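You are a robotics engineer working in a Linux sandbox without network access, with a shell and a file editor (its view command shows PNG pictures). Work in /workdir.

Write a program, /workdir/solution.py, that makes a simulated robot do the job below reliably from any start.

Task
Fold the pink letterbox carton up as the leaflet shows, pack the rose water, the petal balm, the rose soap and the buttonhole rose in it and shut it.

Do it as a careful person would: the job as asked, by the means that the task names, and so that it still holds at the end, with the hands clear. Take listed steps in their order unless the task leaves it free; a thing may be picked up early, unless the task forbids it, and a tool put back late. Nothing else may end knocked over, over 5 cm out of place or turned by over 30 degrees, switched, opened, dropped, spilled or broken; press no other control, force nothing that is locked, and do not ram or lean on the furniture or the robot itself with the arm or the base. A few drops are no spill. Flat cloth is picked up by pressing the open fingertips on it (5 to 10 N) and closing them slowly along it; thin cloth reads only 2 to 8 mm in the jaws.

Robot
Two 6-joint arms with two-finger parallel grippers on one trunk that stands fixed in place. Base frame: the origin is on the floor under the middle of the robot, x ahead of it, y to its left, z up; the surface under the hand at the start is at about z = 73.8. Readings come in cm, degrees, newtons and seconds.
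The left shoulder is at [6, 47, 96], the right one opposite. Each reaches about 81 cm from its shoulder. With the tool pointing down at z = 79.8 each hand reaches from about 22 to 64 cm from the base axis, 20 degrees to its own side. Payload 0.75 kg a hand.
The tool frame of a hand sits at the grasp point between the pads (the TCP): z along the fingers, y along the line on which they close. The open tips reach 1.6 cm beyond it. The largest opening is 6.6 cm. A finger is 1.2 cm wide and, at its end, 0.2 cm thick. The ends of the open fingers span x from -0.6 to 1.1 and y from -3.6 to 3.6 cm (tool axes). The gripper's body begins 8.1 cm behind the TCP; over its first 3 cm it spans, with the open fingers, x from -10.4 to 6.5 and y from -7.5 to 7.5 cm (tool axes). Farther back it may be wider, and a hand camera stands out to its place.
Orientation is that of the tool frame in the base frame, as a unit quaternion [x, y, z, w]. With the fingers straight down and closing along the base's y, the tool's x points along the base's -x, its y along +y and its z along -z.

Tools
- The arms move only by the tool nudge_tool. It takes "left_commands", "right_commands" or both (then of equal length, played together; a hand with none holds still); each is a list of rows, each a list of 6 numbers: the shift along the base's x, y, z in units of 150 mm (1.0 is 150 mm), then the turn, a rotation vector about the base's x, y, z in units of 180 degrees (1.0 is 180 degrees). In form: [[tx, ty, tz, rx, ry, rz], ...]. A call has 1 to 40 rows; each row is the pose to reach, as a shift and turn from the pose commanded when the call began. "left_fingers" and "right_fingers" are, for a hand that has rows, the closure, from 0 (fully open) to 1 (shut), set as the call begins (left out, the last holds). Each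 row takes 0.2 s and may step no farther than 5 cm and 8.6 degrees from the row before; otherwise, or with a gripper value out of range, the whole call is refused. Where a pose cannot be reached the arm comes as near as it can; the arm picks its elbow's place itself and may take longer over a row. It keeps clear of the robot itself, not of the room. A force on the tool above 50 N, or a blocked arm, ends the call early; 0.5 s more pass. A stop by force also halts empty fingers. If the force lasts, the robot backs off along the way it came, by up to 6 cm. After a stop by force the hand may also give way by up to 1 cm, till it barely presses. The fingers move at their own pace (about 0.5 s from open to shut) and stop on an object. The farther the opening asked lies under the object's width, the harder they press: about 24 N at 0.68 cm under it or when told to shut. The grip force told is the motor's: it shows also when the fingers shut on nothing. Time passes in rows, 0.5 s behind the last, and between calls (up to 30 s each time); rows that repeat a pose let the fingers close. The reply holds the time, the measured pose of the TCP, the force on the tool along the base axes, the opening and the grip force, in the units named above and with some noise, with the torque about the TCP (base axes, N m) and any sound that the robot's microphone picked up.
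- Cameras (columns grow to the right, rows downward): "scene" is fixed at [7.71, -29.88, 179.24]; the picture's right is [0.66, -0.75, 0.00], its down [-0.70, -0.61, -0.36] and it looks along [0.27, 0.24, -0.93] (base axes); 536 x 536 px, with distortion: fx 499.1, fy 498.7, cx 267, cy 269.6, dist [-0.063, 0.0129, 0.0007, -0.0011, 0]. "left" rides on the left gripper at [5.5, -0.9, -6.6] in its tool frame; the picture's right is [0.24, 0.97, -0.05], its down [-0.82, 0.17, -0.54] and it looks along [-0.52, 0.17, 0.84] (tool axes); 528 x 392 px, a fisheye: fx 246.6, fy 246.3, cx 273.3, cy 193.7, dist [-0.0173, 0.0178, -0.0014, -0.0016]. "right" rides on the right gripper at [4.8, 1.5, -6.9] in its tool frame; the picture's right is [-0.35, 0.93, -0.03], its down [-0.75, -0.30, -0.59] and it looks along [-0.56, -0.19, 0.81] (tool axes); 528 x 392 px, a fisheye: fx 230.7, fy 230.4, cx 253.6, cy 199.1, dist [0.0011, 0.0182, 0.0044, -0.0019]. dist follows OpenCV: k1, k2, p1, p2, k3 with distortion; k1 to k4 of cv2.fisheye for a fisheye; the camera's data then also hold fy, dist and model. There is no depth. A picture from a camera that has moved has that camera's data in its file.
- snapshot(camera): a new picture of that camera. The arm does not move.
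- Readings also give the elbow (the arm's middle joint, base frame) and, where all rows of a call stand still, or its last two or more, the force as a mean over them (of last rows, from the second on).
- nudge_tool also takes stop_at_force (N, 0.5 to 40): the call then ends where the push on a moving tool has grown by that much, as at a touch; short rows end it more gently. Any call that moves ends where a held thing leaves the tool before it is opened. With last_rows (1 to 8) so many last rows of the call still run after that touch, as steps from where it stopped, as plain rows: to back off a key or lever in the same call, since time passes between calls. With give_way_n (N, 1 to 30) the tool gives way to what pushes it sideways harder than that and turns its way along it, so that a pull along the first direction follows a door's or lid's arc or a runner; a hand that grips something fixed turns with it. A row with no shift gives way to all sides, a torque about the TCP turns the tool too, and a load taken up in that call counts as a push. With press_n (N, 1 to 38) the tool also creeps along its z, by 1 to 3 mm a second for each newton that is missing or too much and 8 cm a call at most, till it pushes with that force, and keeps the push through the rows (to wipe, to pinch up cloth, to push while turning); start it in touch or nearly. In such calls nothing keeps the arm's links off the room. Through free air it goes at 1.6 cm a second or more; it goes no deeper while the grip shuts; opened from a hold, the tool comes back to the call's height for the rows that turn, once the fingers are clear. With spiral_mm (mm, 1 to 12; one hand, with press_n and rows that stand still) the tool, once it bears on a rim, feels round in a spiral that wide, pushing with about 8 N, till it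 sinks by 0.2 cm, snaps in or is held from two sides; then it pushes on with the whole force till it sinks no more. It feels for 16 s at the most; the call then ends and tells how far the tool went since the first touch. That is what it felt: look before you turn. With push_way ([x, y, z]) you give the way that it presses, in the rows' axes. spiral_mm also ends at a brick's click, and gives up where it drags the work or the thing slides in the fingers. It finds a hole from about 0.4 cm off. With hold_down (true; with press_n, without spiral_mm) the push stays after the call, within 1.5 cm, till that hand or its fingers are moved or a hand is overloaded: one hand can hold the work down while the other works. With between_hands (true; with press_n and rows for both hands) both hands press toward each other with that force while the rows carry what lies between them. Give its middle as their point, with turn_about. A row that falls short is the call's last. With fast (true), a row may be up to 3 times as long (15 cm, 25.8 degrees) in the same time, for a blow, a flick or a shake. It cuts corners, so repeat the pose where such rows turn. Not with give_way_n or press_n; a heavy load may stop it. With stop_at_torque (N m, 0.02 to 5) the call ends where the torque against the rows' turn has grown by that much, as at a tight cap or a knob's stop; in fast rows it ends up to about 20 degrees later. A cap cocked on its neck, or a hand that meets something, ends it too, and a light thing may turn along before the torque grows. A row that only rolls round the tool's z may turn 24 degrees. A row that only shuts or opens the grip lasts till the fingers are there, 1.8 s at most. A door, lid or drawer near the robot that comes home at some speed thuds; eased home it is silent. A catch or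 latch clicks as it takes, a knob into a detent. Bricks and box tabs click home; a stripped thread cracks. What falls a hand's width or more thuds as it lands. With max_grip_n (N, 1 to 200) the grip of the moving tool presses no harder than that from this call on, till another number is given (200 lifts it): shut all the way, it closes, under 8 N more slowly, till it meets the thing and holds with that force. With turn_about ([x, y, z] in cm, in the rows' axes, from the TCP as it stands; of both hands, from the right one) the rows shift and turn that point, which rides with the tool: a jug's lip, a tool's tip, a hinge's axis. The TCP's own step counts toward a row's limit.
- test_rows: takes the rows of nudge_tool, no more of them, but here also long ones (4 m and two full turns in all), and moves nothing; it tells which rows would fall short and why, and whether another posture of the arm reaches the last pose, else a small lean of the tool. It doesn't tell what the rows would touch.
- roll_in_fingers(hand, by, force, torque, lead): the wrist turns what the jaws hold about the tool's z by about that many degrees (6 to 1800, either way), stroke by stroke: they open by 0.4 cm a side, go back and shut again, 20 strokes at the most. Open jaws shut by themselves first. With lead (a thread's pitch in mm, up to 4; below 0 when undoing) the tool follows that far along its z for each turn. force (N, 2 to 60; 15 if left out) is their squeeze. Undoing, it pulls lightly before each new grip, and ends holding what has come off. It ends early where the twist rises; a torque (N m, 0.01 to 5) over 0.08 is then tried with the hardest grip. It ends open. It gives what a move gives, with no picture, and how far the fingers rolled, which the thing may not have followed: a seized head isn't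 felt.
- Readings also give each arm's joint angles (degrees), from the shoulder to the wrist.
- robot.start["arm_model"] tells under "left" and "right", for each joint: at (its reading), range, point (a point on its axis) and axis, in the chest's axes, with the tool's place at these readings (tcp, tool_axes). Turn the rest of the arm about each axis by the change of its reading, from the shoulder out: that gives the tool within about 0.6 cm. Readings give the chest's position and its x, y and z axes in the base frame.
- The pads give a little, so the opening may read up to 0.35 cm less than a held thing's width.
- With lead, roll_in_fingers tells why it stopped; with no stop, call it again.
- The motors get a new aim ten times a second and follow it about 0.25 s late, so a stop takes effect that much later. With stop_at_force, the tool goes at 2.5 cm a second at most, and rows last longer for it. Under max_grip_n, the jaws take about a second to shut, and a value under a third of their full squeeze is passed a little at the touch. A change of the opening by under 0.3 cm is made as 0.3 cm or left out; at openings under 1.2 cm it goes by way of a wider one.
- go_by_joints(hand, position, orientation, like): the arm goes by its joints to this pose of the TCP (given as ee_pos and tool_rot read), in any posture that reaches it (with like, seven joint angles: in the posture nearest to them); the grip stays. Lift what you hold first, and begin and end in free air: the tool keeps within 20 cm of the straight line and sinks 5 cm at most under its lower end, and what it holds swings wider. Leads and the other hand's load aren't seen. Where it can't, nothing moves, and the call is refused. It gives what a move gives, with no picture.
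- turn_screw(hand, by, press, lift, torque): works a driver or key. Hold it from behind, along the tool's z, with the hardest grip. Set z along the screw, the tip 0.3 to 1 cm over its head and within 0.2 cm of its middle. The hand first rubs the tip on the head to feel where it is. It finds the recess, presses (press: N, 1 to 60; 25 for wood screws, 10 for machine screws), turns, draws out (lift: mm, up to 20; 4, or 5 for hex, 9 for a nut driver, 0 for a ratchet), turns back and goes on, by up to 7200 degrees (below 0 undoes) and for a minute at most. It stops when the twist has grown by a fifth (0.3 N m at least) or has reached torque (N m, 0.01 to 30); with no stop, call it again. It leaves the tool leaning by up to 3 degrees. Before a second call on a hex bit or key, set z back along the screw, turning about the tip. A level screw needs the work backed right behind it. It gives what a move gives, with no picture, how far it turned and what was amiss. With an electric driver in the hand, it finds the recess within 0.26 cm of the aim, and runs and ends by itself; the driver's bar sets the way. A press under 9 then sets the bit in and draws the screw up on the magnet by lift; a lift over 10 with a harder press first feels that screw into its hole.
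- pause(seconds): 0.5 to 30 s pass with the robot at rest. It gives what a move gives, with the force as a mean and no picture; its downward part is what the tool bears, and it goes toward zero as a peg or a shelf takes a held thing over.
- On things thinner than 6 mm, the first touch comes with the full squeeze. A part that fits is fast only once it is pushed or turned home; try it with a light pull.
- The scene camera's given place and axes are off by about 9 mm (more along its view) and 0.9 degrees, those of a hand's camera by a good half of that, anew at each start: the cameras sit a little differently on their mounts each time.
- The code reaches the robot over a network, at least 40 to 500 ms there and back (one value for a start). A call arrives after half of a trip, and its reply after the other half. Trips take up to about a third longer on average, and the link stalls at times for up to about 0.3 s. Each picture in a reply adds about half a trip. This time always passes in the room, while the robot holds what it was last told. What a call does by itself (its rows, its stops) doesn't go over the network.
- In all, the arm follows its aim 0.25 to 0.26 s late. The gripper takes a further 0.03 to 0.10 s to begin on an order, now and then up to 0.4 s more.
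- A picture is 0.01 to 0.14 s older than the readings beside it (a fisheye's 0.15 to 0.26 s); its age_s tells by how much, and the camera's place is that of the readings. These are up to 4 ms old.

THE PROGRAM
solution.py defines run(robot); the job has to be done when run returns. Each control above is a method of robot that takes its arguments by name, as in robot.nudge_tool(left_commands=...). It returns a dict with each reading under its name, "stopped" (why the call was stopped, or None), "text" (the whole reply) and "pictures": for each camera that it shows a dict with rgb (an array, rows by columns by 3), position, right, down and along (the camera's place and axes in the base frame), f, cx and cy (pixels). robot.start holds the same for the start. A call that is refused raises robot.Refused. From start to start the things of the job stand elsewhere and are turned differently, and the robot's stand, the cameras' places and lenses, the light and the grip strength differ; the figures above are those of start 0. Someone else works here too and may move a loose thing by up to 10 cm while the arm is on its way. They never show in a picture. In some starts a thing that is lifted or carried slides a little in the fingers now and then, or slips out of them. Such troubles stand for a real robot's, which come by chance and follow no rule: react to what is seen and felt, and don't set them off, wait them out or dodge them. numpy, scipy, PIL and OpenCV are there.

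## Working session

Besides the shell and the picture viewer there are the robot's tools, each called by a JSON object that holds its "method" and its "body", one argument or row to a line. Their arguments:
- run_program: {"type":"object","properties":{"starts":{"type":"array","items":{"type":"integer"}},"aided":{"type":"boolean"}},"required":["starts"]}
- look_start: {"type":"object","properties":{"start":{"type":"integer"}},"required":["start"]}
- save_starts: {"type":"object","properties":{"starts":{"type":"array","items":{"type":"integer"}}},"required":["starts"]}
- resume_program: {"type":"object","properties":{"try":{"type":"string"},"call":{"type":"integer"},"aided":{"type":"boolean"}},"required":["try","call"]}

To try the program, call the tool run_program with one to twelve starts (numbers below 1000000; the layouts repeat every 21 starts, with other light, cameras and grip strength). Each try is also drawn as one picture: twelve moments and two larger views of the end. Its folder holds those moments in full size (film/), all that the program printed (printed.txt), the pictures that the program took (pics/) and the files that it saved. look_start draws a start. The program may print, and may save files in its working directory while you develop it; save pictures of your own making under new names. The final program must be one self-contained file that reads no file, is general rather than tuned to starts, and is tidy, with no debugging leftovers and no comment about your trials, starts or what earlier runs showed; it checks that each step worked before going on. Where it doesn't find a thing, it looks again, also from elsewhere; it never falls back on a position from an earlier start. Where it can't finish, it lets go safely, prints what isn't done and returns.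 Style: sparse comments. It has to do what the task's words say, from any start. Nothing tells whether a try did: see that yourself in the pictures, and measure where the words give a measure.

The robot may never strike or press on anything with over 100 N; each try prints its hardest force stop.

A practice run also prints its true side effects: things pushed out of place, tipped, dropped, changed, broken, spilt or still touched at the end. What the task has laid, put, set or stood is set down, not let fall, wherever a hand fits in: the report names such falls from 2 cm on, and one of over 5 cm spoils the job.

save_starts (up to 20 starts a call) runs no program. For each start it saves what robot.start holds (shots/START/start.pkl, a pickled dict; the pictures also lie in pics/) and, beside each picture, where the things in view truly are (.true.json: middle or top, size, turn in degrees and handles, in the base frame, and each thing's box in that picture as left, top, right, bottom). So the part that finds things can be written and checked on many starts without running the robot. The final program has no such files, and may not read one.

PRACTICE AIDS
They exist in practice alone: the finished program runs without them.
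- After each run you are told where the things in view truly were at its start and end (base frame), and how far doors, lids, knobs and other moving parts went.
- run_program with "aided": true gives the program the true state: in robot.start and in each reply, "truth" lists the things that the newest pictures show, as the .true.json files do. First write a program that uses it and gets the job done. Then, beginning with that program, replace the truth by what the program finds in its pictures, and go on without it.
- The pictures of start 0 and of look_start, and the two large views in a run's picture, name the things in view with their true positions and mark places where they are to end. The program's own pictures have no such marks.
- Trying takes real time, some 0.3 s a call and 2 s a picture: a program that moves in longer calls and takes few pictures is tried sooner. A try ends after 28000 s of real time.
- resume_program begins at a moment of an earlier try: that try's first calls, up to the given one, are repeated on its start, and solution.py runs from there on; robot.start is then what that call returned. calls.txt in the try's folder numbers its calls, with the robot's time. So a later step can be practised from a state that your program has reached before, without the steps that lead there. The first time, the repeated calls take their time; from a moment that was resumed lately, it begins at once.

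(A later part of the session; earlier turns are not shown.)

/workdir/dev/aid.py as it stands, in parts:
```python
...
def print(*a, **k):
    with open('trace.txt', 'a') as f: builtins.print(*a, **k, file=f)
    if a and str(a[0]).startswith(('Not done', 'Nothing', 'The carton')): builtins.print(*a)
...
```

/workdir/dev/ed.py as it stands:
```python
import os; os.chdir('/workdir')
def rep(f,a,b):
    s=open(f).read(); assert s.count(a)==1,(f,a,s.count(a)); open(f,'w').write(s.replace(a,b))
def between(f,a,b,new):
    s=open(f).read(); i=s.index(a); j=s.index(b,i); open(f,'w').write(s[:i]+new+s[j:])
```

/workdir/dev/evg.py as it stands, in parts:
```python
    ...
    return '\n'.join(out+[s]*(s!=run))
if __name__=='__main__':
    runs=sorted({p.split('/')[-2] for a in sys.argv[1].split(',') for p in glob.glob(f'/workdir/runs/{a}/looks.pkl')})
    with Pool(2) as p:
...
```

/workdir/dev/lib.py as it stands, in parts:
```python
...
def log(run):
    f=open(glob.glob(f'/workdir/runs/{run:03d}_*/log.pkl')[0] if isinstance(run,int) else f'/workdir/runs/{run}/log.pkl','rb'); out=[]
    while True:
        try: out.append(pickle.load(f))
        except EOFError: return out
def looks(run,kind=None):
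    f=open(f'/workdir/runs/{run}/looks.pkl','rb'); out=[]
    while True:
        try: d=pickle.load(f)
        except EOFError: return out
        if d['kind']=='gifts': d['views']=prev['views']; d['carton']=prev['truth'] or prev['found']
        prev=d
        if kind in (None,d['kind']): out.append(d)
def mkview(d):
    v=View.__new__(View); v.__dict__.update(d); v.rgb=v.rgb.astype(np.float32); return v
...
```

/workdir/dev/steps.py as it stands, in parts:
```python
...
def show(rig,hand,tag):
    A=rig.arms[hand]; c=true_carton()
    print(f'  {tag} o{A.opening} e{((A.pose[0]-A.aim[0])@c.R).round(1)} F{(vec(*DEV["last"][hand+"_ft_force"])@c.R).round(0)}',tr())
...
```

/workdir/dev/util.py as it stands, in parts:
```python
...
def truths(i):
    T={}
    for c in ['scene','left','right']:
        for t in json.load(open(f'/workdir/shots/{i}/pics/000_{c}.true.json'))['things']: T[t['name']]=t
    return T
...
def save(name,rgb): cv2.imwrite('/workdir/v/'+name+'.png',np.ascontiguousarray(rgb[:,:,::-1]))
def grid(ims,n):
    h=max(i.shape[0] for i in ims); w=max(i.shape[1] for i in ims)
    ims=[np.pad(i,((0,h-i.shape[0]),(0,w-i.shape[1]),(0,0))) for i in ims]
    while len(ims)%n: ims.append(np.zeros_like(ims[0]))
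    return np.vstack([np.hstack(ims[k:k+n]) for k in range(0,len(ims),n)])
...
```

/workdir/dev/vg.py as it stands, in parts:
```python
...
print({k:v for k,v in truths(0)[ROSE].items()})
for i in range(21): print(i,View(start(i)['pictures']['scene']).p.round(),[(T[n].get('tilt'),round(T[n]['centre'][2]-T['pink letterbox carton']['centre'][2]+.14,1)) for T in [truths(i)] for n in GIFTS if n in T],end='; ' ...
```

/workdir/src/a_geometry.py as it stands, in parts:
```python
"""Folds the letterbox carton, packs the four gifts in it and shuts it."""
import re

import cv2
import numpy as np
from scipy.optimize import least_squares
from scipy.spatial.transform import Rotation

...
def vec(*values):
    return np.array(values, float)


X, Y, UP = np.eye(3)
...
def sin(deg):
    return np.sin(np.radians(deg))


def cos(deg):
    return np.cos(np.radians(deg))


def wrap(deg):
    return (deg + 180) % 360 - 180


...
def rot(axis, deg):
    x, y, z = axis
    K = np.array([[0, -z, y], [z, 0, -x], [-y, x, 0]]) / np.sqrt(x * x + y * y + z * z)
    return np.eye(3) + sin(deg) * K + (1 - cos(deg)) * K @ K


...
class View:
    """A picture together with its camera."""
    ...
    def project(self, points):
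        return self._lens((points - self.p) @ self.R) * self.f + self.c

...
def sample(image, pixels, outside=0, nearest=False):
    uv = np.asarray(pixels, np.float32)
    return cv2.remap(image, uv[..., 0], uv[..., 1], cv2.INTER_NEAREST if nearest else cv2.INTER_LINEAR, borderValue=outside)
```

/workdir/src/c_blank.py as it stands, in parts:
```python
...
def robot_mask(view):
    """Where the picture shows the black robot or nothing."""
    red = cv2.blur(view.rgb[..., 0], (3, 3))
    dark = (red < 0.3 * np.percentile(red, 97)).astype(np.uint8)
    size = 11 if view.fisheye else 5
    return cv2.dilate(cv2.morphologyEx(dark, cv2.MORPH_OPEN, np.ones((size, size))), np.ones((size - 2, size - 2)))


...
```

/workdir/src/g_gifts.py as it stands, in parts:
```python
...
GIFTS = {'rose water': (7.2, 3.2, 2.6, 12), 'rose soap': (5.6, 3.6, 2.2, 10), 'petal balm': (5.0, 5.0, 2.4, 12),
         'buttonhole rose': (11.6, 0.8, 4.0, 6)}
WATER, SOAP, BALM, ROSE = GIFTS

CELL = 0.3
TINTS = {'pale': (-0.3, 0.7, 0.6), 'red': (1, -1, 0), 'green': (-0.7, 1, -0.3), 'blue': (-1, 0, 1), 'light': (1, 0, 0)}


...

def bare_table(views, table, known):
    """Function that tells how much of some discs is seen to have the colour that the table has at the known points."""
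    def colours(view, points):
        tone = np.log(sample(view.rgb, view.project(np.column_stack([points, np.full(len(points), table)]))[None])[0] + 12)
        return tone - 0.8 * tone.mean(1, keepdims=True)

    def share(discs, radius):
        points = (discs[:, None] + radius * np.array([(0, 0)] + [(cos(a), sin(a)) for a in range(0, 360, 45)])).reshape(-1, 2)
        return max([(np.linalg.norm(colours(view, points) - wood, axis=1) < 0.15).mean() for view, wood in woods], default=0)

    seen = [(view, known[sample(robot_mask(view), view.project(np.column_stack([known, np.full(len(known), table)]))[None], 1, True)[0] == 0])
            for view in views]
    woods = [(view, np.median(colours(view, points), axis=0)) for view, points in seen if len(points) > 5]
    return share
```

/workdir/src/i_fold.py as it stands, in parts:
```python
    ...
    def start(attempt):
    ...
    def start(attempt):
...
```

View /workdir/v/l.png

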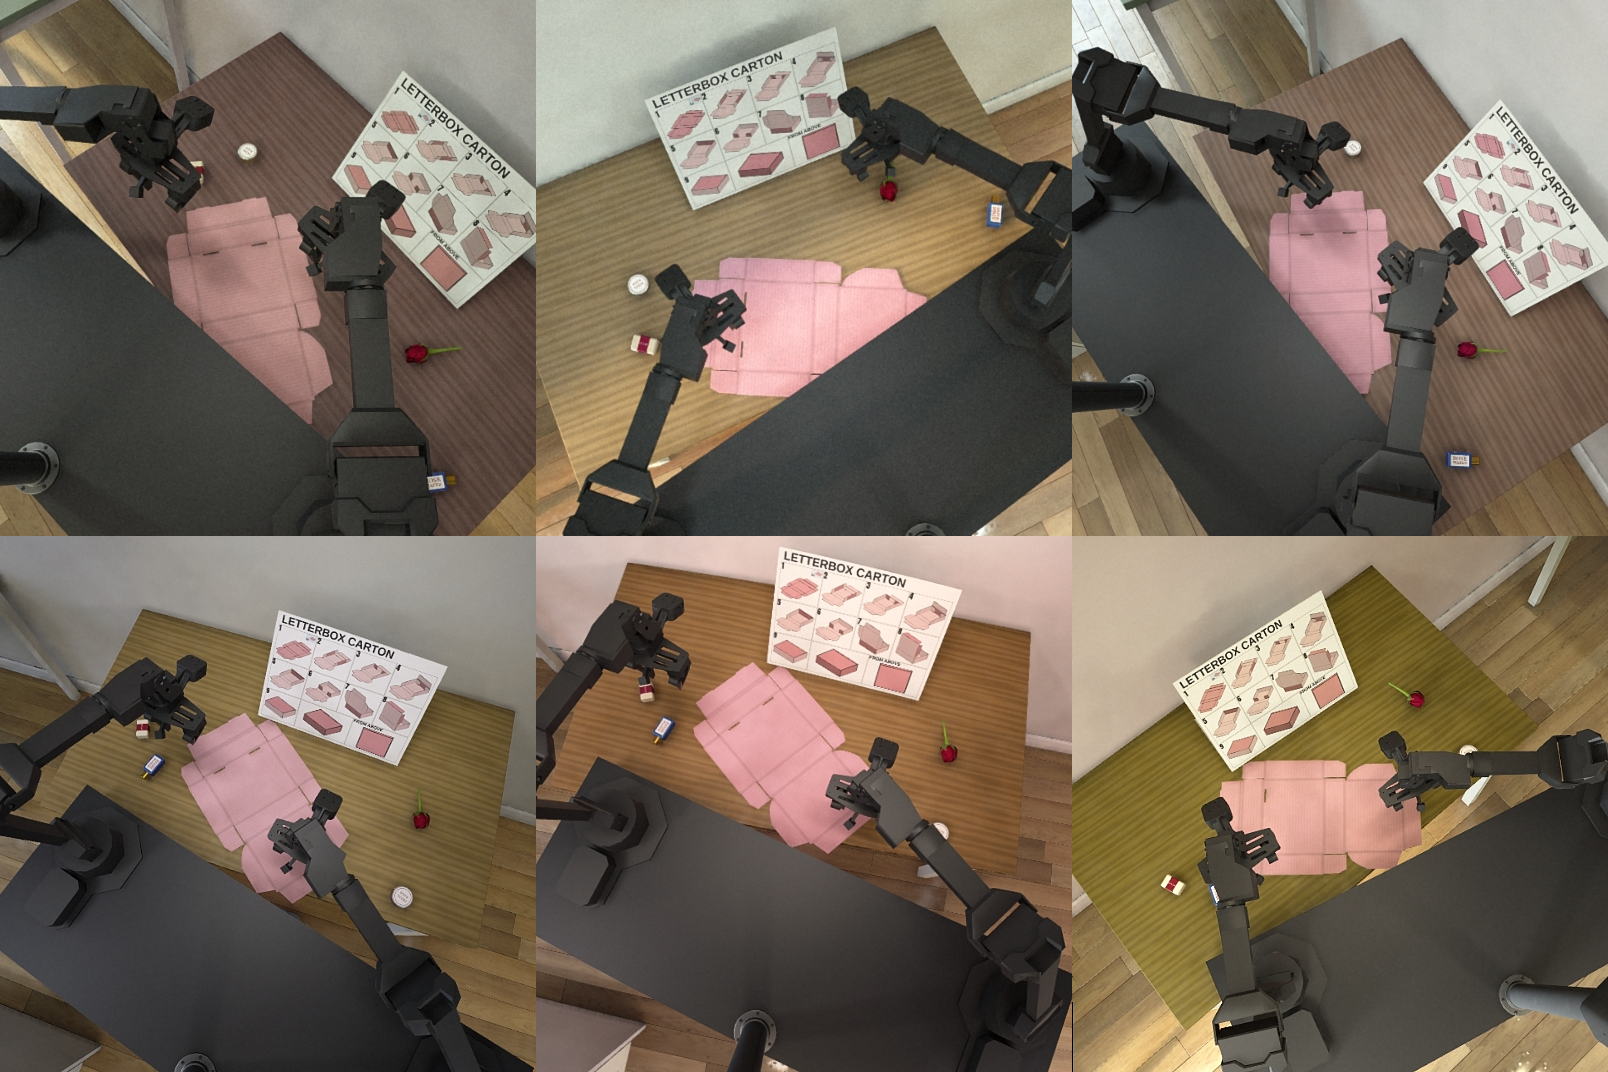

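{"method": "save_starts", "body": {
  "starts": [23,24,25,26,28,29,30,31,33,34,35,36,37,38,39,40,41,44,45,46]
}}

```text
shots/23: start.pkl, pics/000_scene.true.json, pics/000_right.true.json, pics/000_left.true.json
shots/24: start.pkl, pics/000_scene.true.json, pics/000_right.true.json, pics/000_left.true.json
shots/25: start.pkl, pics/000_scene.true.json, pics/000_right.true.json, pics/000_left.true.json
shots/26: start.pkl, pics/000_scene.true.json, pics/000_right.true.json, pics/000_left.true.json
shots/28: start.pkl, pics/000_scene.true.json, pics/000_right.true.json, pics/000_left.true.json
shots/29: start.pkl, pics/000_scene.true.json, pics/000_right.true.json, pics/000_left.true.json
shots/30: start.pkl, pics/000_scene.true.json, pics/000_right.true.json, pics/000_left.true.json
shots/31: start.pkl, pics/000_scene.true.json, pics/000_right.true.json, pics/000_left.true.json
shots/33: start.pkl, pics/000_scene.true.json, pics/000_right.true.json, pics/000_left.true.json
shots/34: start.pkl, pics/000_scene.true.json, pics/000_right.true.json, pics/000_left.true.json
shots/35: start.pkl, pics/000_scene.true.json, pics/000_right.true.json, pics/000_left.true.json
shots/36: start.pkl, pics/000_scene.true.json, pics/000_right.true.json, pics/000_left.true.json
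shots/37: start.pkl, pics/000_scene.true.json, pics/000_right.true.json, pics/000_left.true.json
shots/38: start.pkl, pics/000_scene.true.json, pics/000_right.true.json, pics/000_left.true.json
shots/39: start.pkl, pics/000_scene.true.json, pics/000_right.true.json, pics/000_left.true.json
shots/40: start.pkl, pics/000_scene.true.json, pics/000_right.true.json, pics/000_left.true.json
shots/41: start.pkl, pics/000_scene.true.json, pics/000_right.true.json, pics/000_left.true.json
shots/44: start.pkl, pics/000_scene.true.json, pics/000_right.true.json, pics/000_left.true.json
shots/45: start.pkl, pics/000_scene.true.json, pics/000_right.true.json, pics/000_left.true.json
shots/46: start.pkl, pics/000_scene.true.json, pics/000_right.true.json, pics/000_left.true.json
```

{"method": "save_starts", "body": {
  "starts": [47,48,49,50,51,52,53,54,55,56,57,58,59,60,61,62,63,64,65,66]
}}

```text
shots/47: start.pkl, pics/000_scene.true.json, pics/000_right.true.json, pics/000_left.true.json
shots/48: start.pkl, pics/000_scene.true.json, pics/000_right.true.json, pics/000_left.true.json
shots/49: start.pkl, pics/000_scene.true.json, pics/000_right.true.json, pics/000_left.true.json
shots/50: start.pkl, pics/000_scene.true.json, pics/000_right.true.json, pics/000_left.true.json
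shots/51: start.pkl, pics/000_scene.true.json, pics/000_right.true.json, pics/000_left.true.json
shots/52: start.pkl, pics/000_scene.true.json, pics/000_right.true.json, pics/000_left.true.json
shots/53: start.pkl, pics/000_scene.true.json, pics/000_right.true.json, pics/000_left.true.json
shots/54: start.pkl, pics/000_scene.true.json, pics/000_right.true.json, pics/000_left.true.json
shots/55: start.pkl, pics/000_scene.true.json, pics/000_right.true.json, pics/000_left.true.json
shots/56: start.pkl, pics/000_scene.true.json, pics/000_right.true.json, pics/000_left.true.json
shots/57: start.pkl, pics/000_scene.true.json, pics/000_right.true.json, pics/000_left.true.json
shots/58: start.pkl, pics/000_scene.true.json, pics/000_right.true.json, pics/000_left.true.json
shots/59: start.pkl, pics/000_scene.true.json, pics/000_right.true.json, pics/000_left.true.json
shots/60: start.pkl, pics/000_scene.true.json, pics/000_right.true.json, pics/000_left.true.json
shots/61: start.pkl, pics/000_scene.true.json, pics/000_right.true.json, pics/000_left.true.json
shots/62: start.pkl, pics/000_scene.true.json, pics/000_right.true.json, pics/000_left.true.json
shots/63: start.pkl, pics/000_scene.true.json, pics/000_right.true.json, pics/000_left.true.json
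shots/64: start.pkl, pics/000_scene.true.json, pics/000_right.true.json, pics/000_left.true.json
shots/65: start.pkl, pics/000_scene.true.json, pics/000_right.true.json, pics/000_left.true.json
shots/66: start.pkl, pics/000_scene.true.json, pics/000_right.true.json, pics/000_left.true.json
```

```bash
cd /workdir/dev; python3 - <<'EOF'
from lib import *
rows={n:[] for n in GIFTS}
for i in range(21,67):
    if not os.path.exists(f'/workdir/shots/{i}'): continue
    T={t['name']:t for t in json.load(open(f'/workdir/shots/{i}/pics/000_scene.true.json'))['things']}; v=View(start(i)['pictures']['scene'])
    for n in GIFTS:
        if n in T and len(rows[n])<32:
            b=T[n]['box']; u=vec(b[0]+b[2],b[1]+b[3])/2; s=np.linspace(-1,1,96)*(36 if n==ROSE else 26)
            rows[n].append(sample(v.rgb,np.stack(np.meshgrid(u[0]+s,u[1]+s),-1)).astype(np.uint8))
save('l',np.vstack([grid(r,16) for r in rows.values()]))
EOF
```

```text
Traceback (most recent call last):
  File "<stdin>", line 8, in <module>
KeyError: 'box'
```

View /workdir/v/l.png

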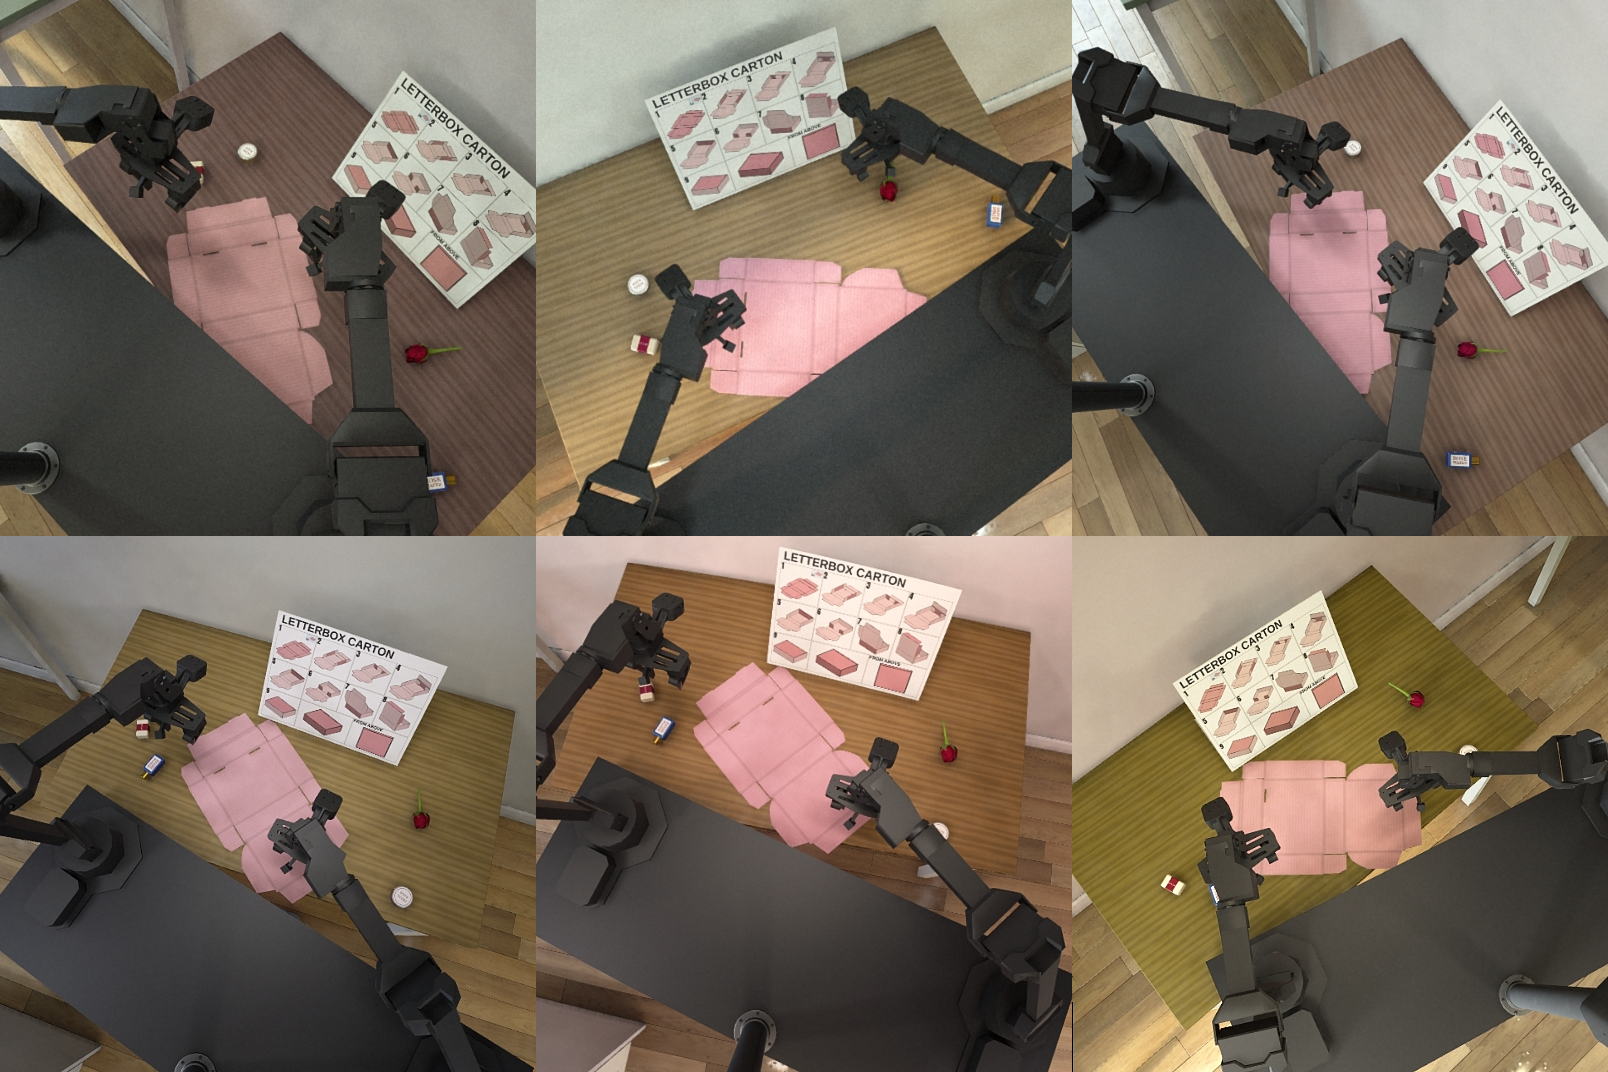

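```bash
cd /workdir/dev; python3 - <<'EOF'
from lib import *
rows={n:[] for n in GIFTS}
for i in range(21,67):
    if not os.path.exists(f'/workdir/shots/{i}'): continue
    T={t['name']:t for t in json.load(open(f'/workdir/shots/{i}/pics/000_scene.true.json'))['things'] if 'box' in t}; v=View(start(i)['pictures']['scene'])
    for n in GIFTS:
        if n in T and len(rows[n])<32:
            b=T[n]['box']; u=vec(b[0]+b[2],b[1]+b[3])/2; s=np.linspace(-1,1,90)*(36 if n==ROSE else 26)
            rows[n].append(sample(v.rgb,np.stack(np.meshgrid(u[0]+s,u[1]+s),-1)).astype(np.uint8))
save('m',np.vstack([grid(r,16) for r in rows.values()])); print('ok')
EOF
```

```text
ok
```

View /workdir/v/m.png

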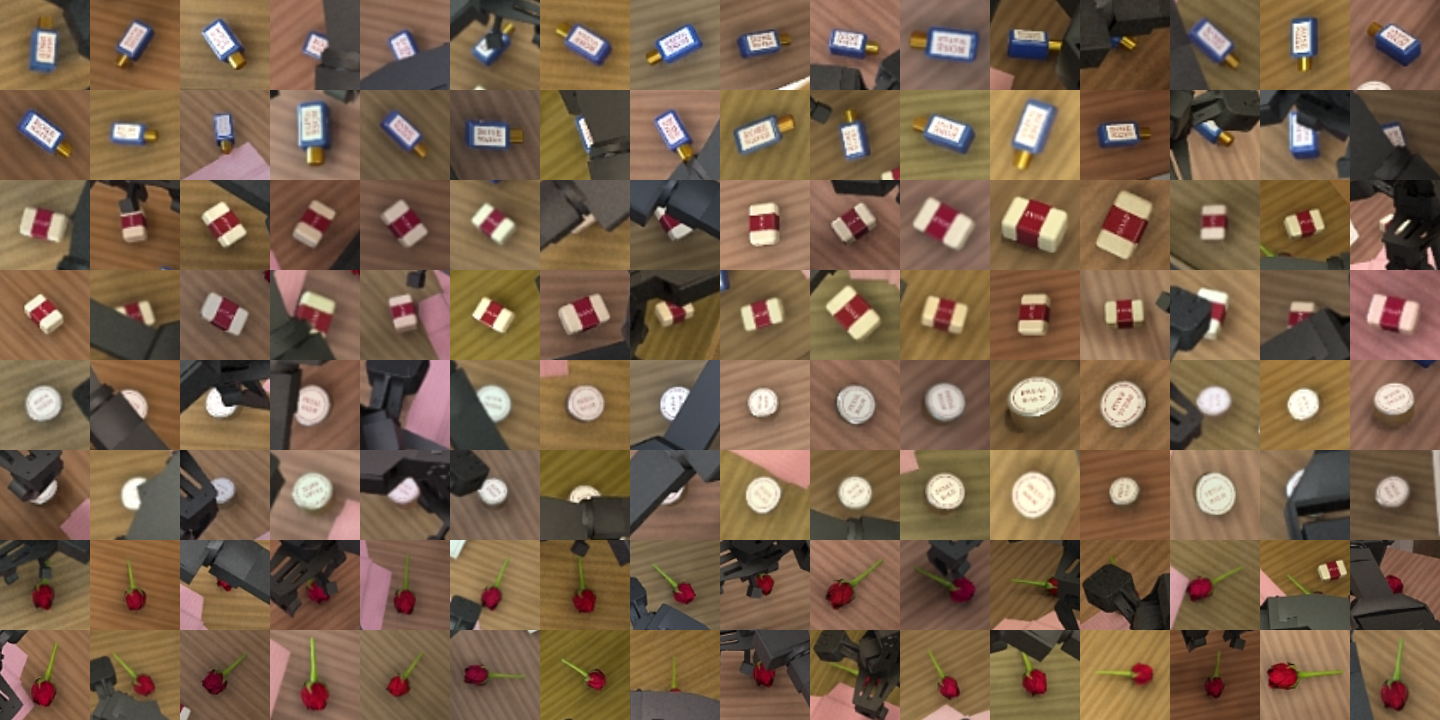

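```bash
cd /workdir && cp src/g_gifts.py dev/g_gifts_old.txt && cat > /tmp/e.py <<'EOF'
import sys; sys.path.insert(0,'/workdir/dev')
from ed import *
rep('src/a_geometry.py','import re\n','import re\nfrom functools import lru_cache\n')
between('src/g_gifts.py','\n\nCELL = 0.3','def bare_table','''
CELL, PATCH = 0.3, 30
TINTS = {'pale': (-0.3, 0.7, 0.6), 'red': (1, -1, 0), 'green': (-0.7, 1, -0.3), 'blue': (-1, 0, 1), 'light': (1, 0, 0)}


def gift_marks(name, along, size):
    """What a gift looks like from above: a tint, where it is strong, where it is weak, and by about how much."""
    x, y = np.meshgrid(*[np.float32(CELL / size * np.arange(-PATCH, PATCH + 1))] * 2)
    u, v = x * float(cos(along)) + y * float(sin(along)), y * float(cos(along)) - x * float(sin(along))

    def box(length, width, middle=0.0):
        return np.clip(0.5 + np.minimum(length / 2 - abs(u - middle), width / 2 - abs(v)) / CELL, 0, 1)

    def disc(radius):
        return np.clip(0.5 + (radius - np.hypot(u, v)) / CELL, 0, 1)

    if name == WATER:
        label, rim, round_it = box(4, 2.2), box(5.8, 3.4) - box(4.6, 2.6), box(8, 6) - box(6.4, 4.2)
        return [('light', label, rim, 0.5), *[('blue', rim * (s * v > 0), other, by) for s in (1, -1) for other, by in ((label, 0.25), (round_it, 0.6))]]
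    if name == SOAP:
        band, round_it = box(2.2, 3.4), box(8, 6) - box(6, 4)
        return [('red', band, round_it, 0.5), *[mark for s in (1, -1) for end in [box(1.5, 3.3, 2 * s)]
                                                for mark in (('red', band, end, 0.7), ('pale', end, round_it * (s * u > 1), 0.3))]]
    if name == BALM:
        sectors = [x * cos(a) + y * sin(a) > 0.96 * np.hypot(x, y) for a in range(0, 360, 30)]
        return [('pale', (disc(2.4) - disc(1.8)) * sector, (disc(3.2) - disc(2.6)) * sector, 0.3) for sector in sectors]
    return [('red', disc(1.5), disc(3.3) - disc(2.5), 0.8), ('green', box(3, 0.7, 3.7), disc(1.5), 1.3),
            *[('green', box(5.5, 0.6, 5.4), (box(5.5, 3, 5.4) - box(5.5, 1.4, 5.4)) * (s * v > 0), 0.2) for s in (1, -1)]]


@lru_cache
def gift_patterns(name):
    """Directions in which a gift may lie, in several sizes, and for each of its marks the tint and the filters."""
    shapes = [(along, size) for along in range(0, {BALM: 1, ROSE: 360}.get(name, 180), 4) for size in np.linspace(0.88, 1.12, 5 - 2 * (name == ROSE))]
    return [along for along, _ in shapes], [
        (marks[0][0], np.float32([(strong / strong.sum() - weak / weak.sum()).ravel() / by for _, strong, weak, by in marks]).T)
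        for marks in zip(*[gift_marks(name, *shape) for shape in shapes])]


def sightings(view, table, names, corners):
    """Blobs in a top view of the table and how much each is like a gift: likeness, name, middle, direction."""
    xs, ys = (np.arange(low - 11, high + 11, CELL) for low, high in zip(*corners))
    ground = np.stack(np.meshgrid(xs, ys, table), -1)[:, :, 0]
    pixels = view.project(ground + 2.3 * UP)
    top = np.log(sample(cv2.GaussianBlur(view.rgb, (0, 0), 0.6), pixels) + 12)
    tints = {tint: top @ np.float32(mix) for tint, mix in TINTS.items()}
    hidden = sample(robot_mask(view), pixels, 1, True) > 0
    tints['pale'] = cv2.morphologyEx(tints['pale'], cv2.MORPH_CLOSE, np.ones((3, 3)))
    tints['pale'][hidden] = np.median(np.r_[tints['pale'][~hidden], 0])
    for name in names:
        main, reach = tints[{WATER: 'blue', BALM: 'pale'}.get(name, 'red')], PATCH + 5
        blobs = (cv2.GaussianBlur(main, (0, 0), 4) - cv2.GaussianBlur(main, (0, 0), 10))[reach:-reach, reach:-reach]
        peaks = np.argwhere((blobs == cv2.dilate(blobs, np.ones((15, 15)))) & (blobs > 0.05))
        alongs, marks = gift_patterns(name)
        for j, i in sorted(peaks, key=lambda peak: -blobs[tuple(peak)])[:40 if name == BALM else 8]:
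            patches = {tint: sliding_window_view(tints[tint], (2 * PATCH + 1,) * 2)[j:j + 11, i:i + 11].reshape(121, -1) for tint in dict(marks)}
            likeness = np.exp(np.mean([np.log(np.tanh(patches[tint] @ filters).clip(0) + 0.02) for tint, filters in marks], 0))
            cell, shape = np.unravel_index(likeness.argmax(), likeness.shape)
            middle = ground[j + PATCH + cell // 11, i + PATCH + cell % 11] + 3.7 * (name == ROSE) * rot(UP, alongs[shape])[:, 0]
            yield likeness.max(), name, middle, alongs[shape]


def find_gifts(views, table, names=tuple(GIFTS), corners=((16, -78), (86, 78))):
    """The middle and the direction of each of these gifts that the pictures show."""
    found = {}
    for likeness, name, middle, along in sorted((s for view in views for s in sightings(view, table, names, corners)), key=lambda s: -s[0]):
        if likeness > 0.6 and name not in found and all(np.linalg.norm(middle - other) > 2 for other, _ in found.values()):
            found[name] = middle, along
    return found


''')
rep('src/a_geometry.py','import numpy as np\n','import numpy as np\nfrom numpy.lib.stride_tricks import sliding_window_view\n')
EOF
python3 /tmp/e.py; cat > dev/evs.py <<'EOF'
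import sys,time
from lib import *
from multiprocessing import Pool
cv2.setNumThreads(1)
NM=[n for n in GIFTS if any(a in n for a in sys.argv[1].split(','))]
def cut(v,p,z):
    s=np.linspace(-8,8,80); g=np.stack(np.meshgrid(p[0]+s,p[1]+s,z+2.3),-1)[:,:,0]
    return sample(v.rgb,v.project(g)).astype(np.uint8)
def rate(tag,v,z,t,tol):
    S=list(sightings(v,z,NM,((16,-78),(86,78)))); out=[]
    for n in NM:
        near=lambda s: n in t and np.linalg.norm(s[2][:2]-t[n][0][:2])<tol
        a=max([s for s in S if s[1]==n and near(s)],key=lambda s:s[0],default=None); b=max([s for s in S if s[1]==n and not near(s)],key=lambda s:s[0],default=None)
        if n in t:
            g=np.array([vec(*t[n][0][:2],z+2.3)+rot(UP,t[n][1])@vec(x*GIFTS[n][0]/2,y,0) for x in(-1,0,1) for y in(-2,0,2)]); vis=1-sample(robot_mask(v),v.project(g)[None],1,True).mean()
            if vis>.99: out.append(('T',n,a[0] if a else 0,tag,cut(v,a[2] if a else t[n][0],z)))
        if b: out.append(('F',n,b[0],tag,cut(v,b[2],z)))
    return out
def one(i):
    out=[]
    if isinstance(i,int):
        T=truths(i); z=T['pink letterbox carton']['centre'][2]-.14; t={n:(vec(*T[n]['centre']),T[n]['yaw']-90*(n==ROSE)) for n in GIFTS if n in T}
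        for c in('scene','left','right'): out+=rate(f'{i}{c[0]}',View(start(i)['pictures'][c]),z,t,5 if c=='scene' else 14)
    else:
        G=looks(i,'gifts')
        for d in G[:1]+G[1:][-2:]:
            for c,v in zip('slr',d['views']): out+=rate(f"{i[9:]}:{d['n']}{c}",mkview(v),d['carton'][0][2],d['truth'] or d['found'],4)
    return out
if __name__=='__main__':
    J=[i for i in range(67) if os.path.exists(f'/workdir/shots/{i}')]*('s' in sys.argv[2].split(','))+sorted({p.split('/')[-2] for a in sys.argv[2].split(',') for p in glob.glob(f'/workdir/runs/{a}/looks.pkl')})
    t0=time.time()
    with Pool(2) as p: R=sum(p.map(one,J),[])
    print(time.time()-t0); ims=[]
    for n in NM:
        for kind,cam,sg in(('T','s',1),('T','lr',1),('F','slr',-1)):
            L=sorted([r for r in R if r[0]==kind and r[1]==n and r[3][-1] in cam],key=lambda r:sg*r[2]); print(n,kind,cam,len(L),np.percentile([r[2] for r in L],[0,5,10,25,50,90,95,100]))
            row=[]
            for r in L[:16]:
                im=r[4].copy(); cv2.putText(im,f'{r[2]:.2f}',(1,10),0,.38,(0,255,0)); cv2.putText(im,r[3],(1,77),0,.38,(0,255,255)); row.append(im)
            ims.append(grid(row,16))
    save('m',np.vstack(ims))
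EOF
cd dev; export OMP_NUM_THREADS=1 OPENBLAS_NUM_THREADS=1; python3 evs.py water,soap,balm,hole 's,077*,074_start8'
```

```text
38.322888135910034
rose water T s 50 [0.   0.61 0.67 0.79 0.83 0.9  0.92 0.92]
rose water T lr 56 [0.3  0.34 0.37 0.59 0.74 0.93 0.94 0.97]
rose water F slr 246 [0.11 0.13 0.14 0.15 0.18 0.32 0.37 0.81]
rose soap T s 51 [0.   0.83 0.86 0.88 0.91 0.95 0.96 0.96]
rose soap T lr 67 [0.   0.76 0.79 0.87 0.9  0.94 0.95 0.96]
rose soap F slr 246 [0.14 0.2  0.21 0.23 0.29 0.5  0.61 0.87]
petal balm T s 60 [0.   0.88 0.97 1.   1.   1.01 1.01 1.02]
petal balm T lr 82 [0.   0.77 0.91 0.96 0.98 1.01 1.01 1.01]
petal balm F slr 246 [0.38 0.41 0.43 0.51 0.64 0.84 0.88 0.96]
buttonhole rose T s 50 [0.   0.46 0.83 0.88 0.9  0.94 0.96 0.97]
buttonhole rose T lr 44 [0.71 0.75 0.85 0.87 0.91 0.95 0.97 0.98]
buttonhole rose F slr 246 [0.12 0.15 0.16 0.2  0.24 0.34 0.37 0.87]
```

View /workdir/v/m.png

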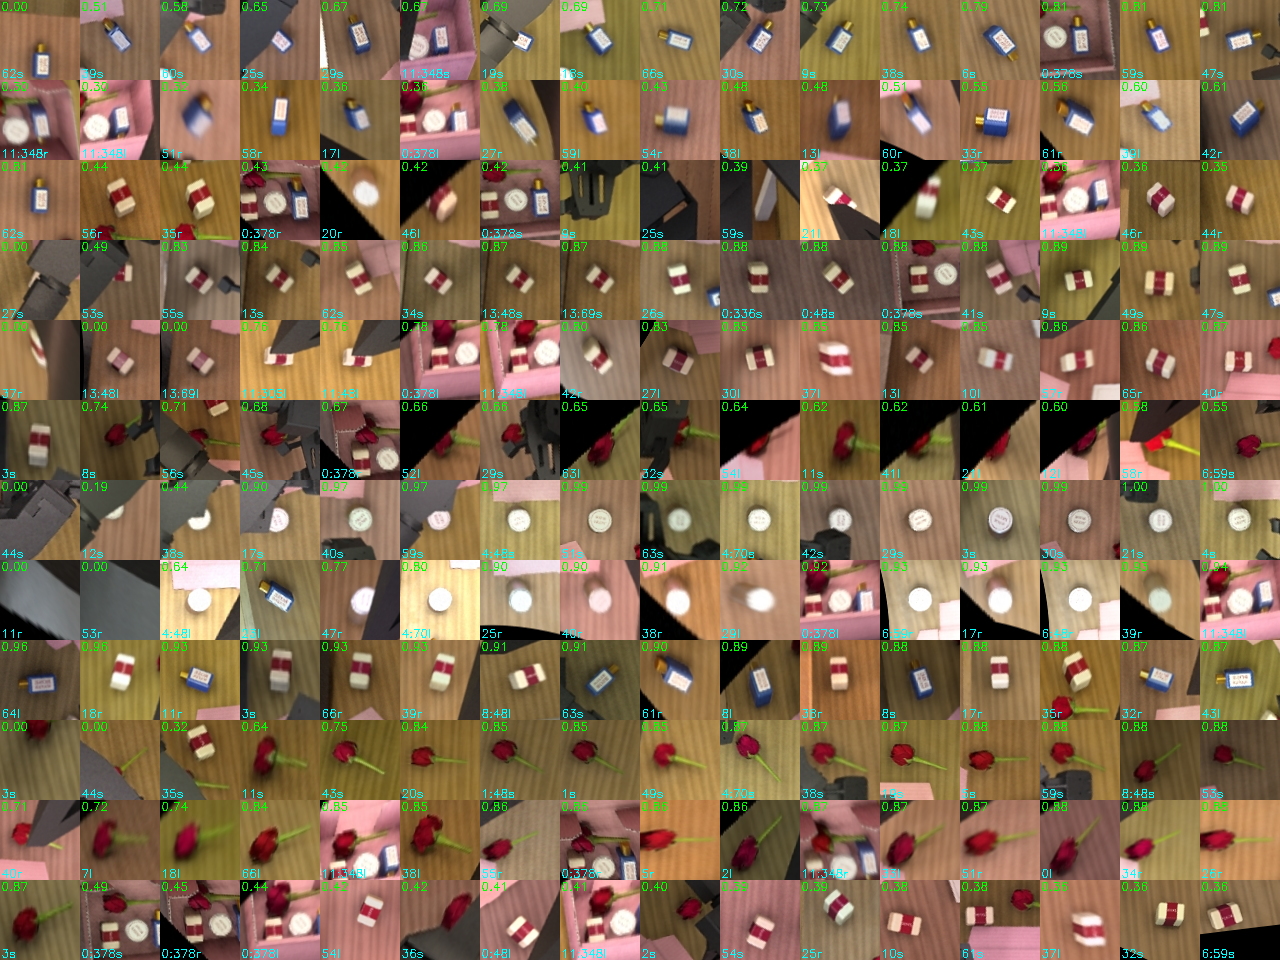

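```bash
cd /workdir && cat > /tmp/e.py <<'EOF'
import sys; sys.path.insert(0,'/workdir/dev')
from ed import *
between('src/g_gifts.py',"        label, rim, round_it = box(4, 2.2)","    if name == SOAP:","""        label, rim, near = box(4.2, 2.4), box(5.8, 3.6) - box(4.6, 2.6), box(7.4, 5.2)
        return [('blue', rim, label, 0.2), ('blue', rim, box(11, 9) - near, 0.8), ('blue', near, box(11, 9) - near, 0.5),
                *[('light', label * half, rim * half, 0.45) for s in (1, -1) for half in (s * u > 1.6, s * v > 0.6)]]
""")
rep('src/g_gifts.py',"cv2.GaussianBlur(main, (0, 0), 4) - cv2.GaussianBlur(main, (0, 0), 10)","cv2.GaussianBlur(main, (0, 0), blur) - cv2.GaussianBlur(main, (0, 0), 2 * blur)")
rep('src/g_gifts.py',"main, reach = tints[{WATER: 'blue', BALM: 'pale'}.get(name, 'red')], PATCH + 5","main, blur, reach = tints[{WATER: 'blue', BALM: 'pale'}.get(name, 'red')], 3 if name == SOAP else 5, PATCH + 7")
rep('src/g_gifts.py',"(blobs > 0.05)","(blobs > 0.02)")
rep('src/g_gifts.py',"[j:j + 11, i:i + 11].reshape(121, -1)","[j:j + 15, i:i + 15].reshape(225, -1)")
rep('src/g_gifts.py',"cell // 11, i + PATCH + cell % 11","cell // 15, i + PATCH + cell % 15")
rep('dev/evs.py',"if s[1]==n and not near(s)]","if s[1]==n and not near(s) and not any(np.linalg.norm(s[2][:2]-t[o][0][:2])<tol+3 for o in {BALM:(WATER,SOAP),SOAP:(ROSE,)}.get(n,()) if o in t)]")
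rep('dev/evs.py',"5 if c=='scene'","8 if c=='scene'")
EOF
python3 /tmp/e.py; cd dev; export OMP_NUM_THREADS=1 OPENBLAS_NUM_THREADS=1; python3 evs.py water,soap,balm 's,077*,074_start8'
```

```text
55.529500246047974
rose water T s 50 [0.   0.62 0.77 0.84 0.87 0.91 0.93 0.93]
rose water T lr 56 [0.39 0.58 0.62 0.75 0.82 0.9  0.94 0.95]
rose water F slr 246 [0.17 0.22 0.25 0.28 0.33 0.4  0.42 0.51]
rose soap T s 51 [0.   0.83 0.86 0.88 0.91 0.95 0.96 0.96]
rose soap T lr 67 [0.   0.76 0.79 0.87 0.9  0.94 0.95 0.96]
rose soap F slr 246 [0.14 0.19 0.22 0.24 0.28 0.35 0.37 0.87]
petal balm T s 60 [0.   0.88 0.97 1.   1.   1.01 1.01 1.02]
petal balm T lr 82 [0.   0.77 0.91 0.96 0.98 1.01 1.01 1.01]
petal balm F slr 246 [0.27 0.38 0.41 0.44 0.51 0.64 0.69 0.83]
```

View /workdir/v/m.png

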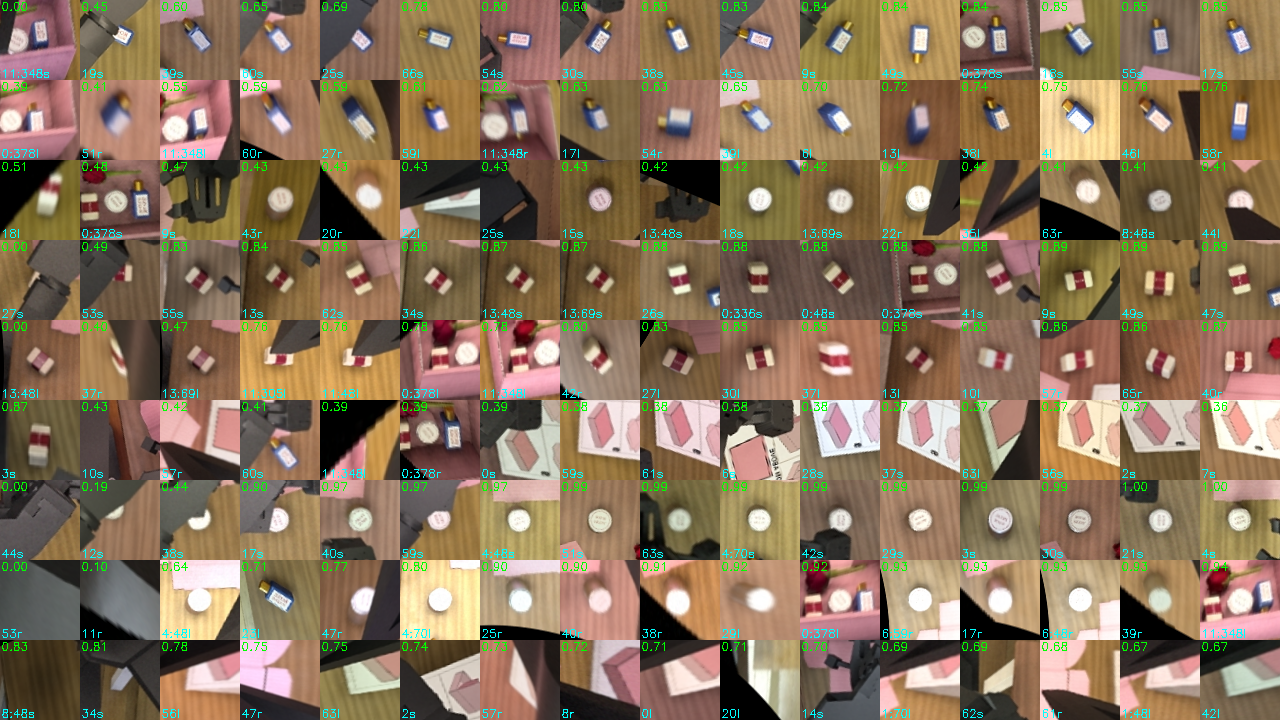

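```bash
cd /workdir && cat > /tmp/e.py <<'EOF'
import sys; sys.path.insert(0,'/workdir/dev')
from ed import *
rep('src/g_gifts.py',"    tints['pale'][hidden] = np.median(np.r_[tints['pale'][~hidden], 0])\n","")
rep('src/g_gifts.py',"    hidden = sample(robot_mask(view), pixels, 1, True) > 0\n","    seen = 1 - cv2.blur(np.float32(sample(robot_mask(view), pixels, 1, True)), (23, 23))\n")
rep('src/g_gifts.py',"blobs = (cv2.GaussianBlur(main, (0, 0), blur) - cv2.GaussianBlur(main, (0, 0), 2 * blur))[","blobs = (seen * (cv2.GaussianBlur(main, (0, 0), blur) - cv2.GaussianBlur(main, (0, 0), 2 * blur)))[")
rep('src/g_gifts.py',"[:40 if name == BALM else 8]","[:{BALM: 30, ROSE: 6}.get(name, 14)]")
between('src/g_gifts.py',"            middle = ground[j + PATCH","def bare_table",'''            at = j + PATCH + cell // 15, i + PATCH + cell % 15
            yield likeness.max() * (seen[at] if name == BALM else 1), name, ground[at], alongs[shape]


def find_gifts(views, table, corners=((16, -78), (86, 78)), lenience=0.0):
    """The middle and the direction of each gift that the pictures show. Those that could pass for another are settled first."""
    seen, found = [sighting for view in views for sighting in sightings(view, table, GIFTS, corners)], {}
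    for name, least in ((WATER, 0.6), (ROSE, 0.6), (SOAP, 0.75 - lenience), (BALM, 0.85 - lenience)):
        likeness, _, at, along = max((s for s in seen if s[1] == name), key=lambda s: s[0], default=[0] * 4)
        if likeness > least:
            found[name] = at + 3.7 * (name == ROSE) * vec(cos(along), sin(along), 0), along
            seen = [s for s in seen if np.linalg.norm(s[2] - at) > 3]
    return found


''')
EOF
python3 /tmp/e.py; cd dev; export OMP_NUM_THREADS=1 OPENBLAS_NUM_THREADS=1; python3 evs.py water,soap,balm 's,077*,074_start8'
cat > evg.py <<'EOF'
import sys,time
from lib import *
from multiprocessing import Pool
cv2.setNumThreads(1)
def cmp(g,t):
    out=''
    for n in t:
        if n not in g: out+=f' {n[-4:]} MISSING'; continue
        e=(g[n][0]-t[n][0])@rot(UP,t[n][1]); a={BALM:0,ROSE:wrap(g[n][1]-t[n][1])}.get(n,wrap(2*(g[n][1]-t[n][1]))/2)
        out+=f" {n[-4:]} {e[0]:.1f},{e[1]:.1f} {a:.0f}"+('!!' if np.linalg.norm(e)>2.5 else '')
    return out
def one(run):
    out=[]; L=looks(run); G=[d for d in L if d['kind']=='gifts']
    for d in (G[:1]+G[1:][-1:] if 'o' in sys.argv[2] else []):
        V=[mkview(v) for v in d['views']]; z=d['carton'][0][2]; t0=time.time(); s=f"{run} {d['n']}"+cmp(find_gifts(V,z),d['truth'] or d['found']); dt=time.time()-t0
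        out.append(s+f" {dt:.1f}s")
    s=run
    for d in L:
        if d['kind']=='close' and 'c' in sys.argv[2]:
            p=d['prior'][:2]; s+=' |'+cmp(find_gifts([mkview(d['views'][0])],d['carton'][0][2],(p-13,p+13),.25),{d['name']:d['truth']})
    return '\n'.join(out+[s]*(s!=run))
if __name__=='__main__':
    runs=sorted({p.split('/')[-2] for a in sys.argv[1].split(',') for p in glob.glob(f'/workdir/runs/{a}/looks.pkl')})
    with Pool(2) as p:
        for s in p.imap(one,runs): print(s)
EOF
python3 evg.py '074_start8,077*' oc
```

```text
69.78354406356812
rose water T s 50 [0.45 0.67 0.78 0.84 0.87 0.91 0.93 0.93]
rose water T lr 56 [0.39 0.58 0.62 0.75 0.82 0.9  0.94 0.95]
rose water F slr 246 [0.18 0.24 0.26 0.3  0.34 0.41 0.42 0.51]
rose soap T s 51 [0.   0.83 0.86 0.88 0.91 0.95 0.96 0.96]
rose soap T lr 67 [0.4  0.76 0.79 0.87 0.9  0.94 0.95 0.96]
rose soap F slr 246 [0.2  0.27 0.28 0.31 0.35 0.42 0.45 0.87]
petal balm T s 60 [0.   0.81 0.97 0.99 1.   1.01 1.01 1.02]
petal balm T lr 82 [0.   0.64 0.77 0.96 0.98 1.01 1.01 1.01]
petal balm F slr 246 [0.31 0.38 0.4  0.44 0.49 0.59 0.62 0.69]
074_start8 48 ater -1.0,0.1 0 soap 0.1,0.1 1 balm 0.0,-0.1 0 rose 1.2,0.3 -1 2.1s
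077_start0 48 ater -0.7,-0.4 2 soap -0.0,-0.4 0 balm -0.0,0.3 0 rose 0.7,-0.3 -3 2.1s
077_start0 378 ater -1.1,0.0 -1 soap -0.1,0.0 -1 balm -0.0,0.2 0 rose 0.7,0.3 0 1.8s
077_start0 | soap 0.2,0.2 0 | soap 0.1,0.3 -1 | soap -0.3,-0.0 -1 | balm 0.3,0.3 0 | rose 0.5,0.1 1 | ater -0.9,-0.4 -2 | soap -0.3,-0.0 -1 | balm -0.2,0.2 0 | rose 0.7,-0.1 0
077_start1 48 ater -1.1,0.2 0 soap 0.0,0.1 1 balm 0.3,0.3 0 rose 0.6,0.8 -24 1.8s
077_start1 70 ater -1.1,0.2 0 soap 0.0,0.1 1 balm 0.4,0.3 0 rose 0.1,0.6 22 1.8s
077_start1 | balm -0.1,0.6 0 | rose 0.6,0.5 -24
077_start11 48 ater -0.9,-0.1 2 soap 0.1,0.4 0 balm 0.2,-0.3 0 rose 1.2,0.7 9 1.8s
077_start11 348 ater -1.5,-0.4 2 soap 0.0,-0.1 2 balm -1.1,-1.1 0 rose 0.7,1.7 10 1.8s
077_start11 | ater -0.9,-0.0 -2 | ater -1.1,0.1 0 | soap -0.3,-0.3 0 | balm 0.5,-0.4 0 | rose 0.2,0.6 9
077_start13 48 ater -1.0,-0.1 -1 soap 0.3,0.1 1 balm -0.1,-0.0 0 rose 0.9,0.1 -1 1.8s
077_start13 69 ater -1.0,-0.1 -1 soap 0.3,0.1 1 balm 0.1,0.0 0 rose 0.0,-0.1 2 1.8s
077_start13 | balm -0.0,0.0 0 | rose 0.6,0.0 -1
077_start4 48 ater -0.9,0.0 -1 soap -0.0,0.0 0 balm 0.1,-0.2 0 rose 0.7,0.2 -3 1.8s
077_start4 70 ater -0.9,0.0 -1 soap -0.0,0.0 0 balm 0.0,-0.2 0 rose 0.7,0.3 -2 1.8s
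077_start4 | balm -0.1,0.3 0 | rose 0.7,0.1 1
077_start6 48 ater -1.0,-0.0 1 soap 0.2,-0.1 2 balm -0.0,0.1 0 rose 0.5,0.3 -4 1.8s
077_start6 59 ater -1.0,-0.0 1 soap 0.3,0.2 -1 balm -0.0,0.1 0 rose 0.5,0.3 -4 1.8s
077_start6 | soap 0.4,0.1 2
```

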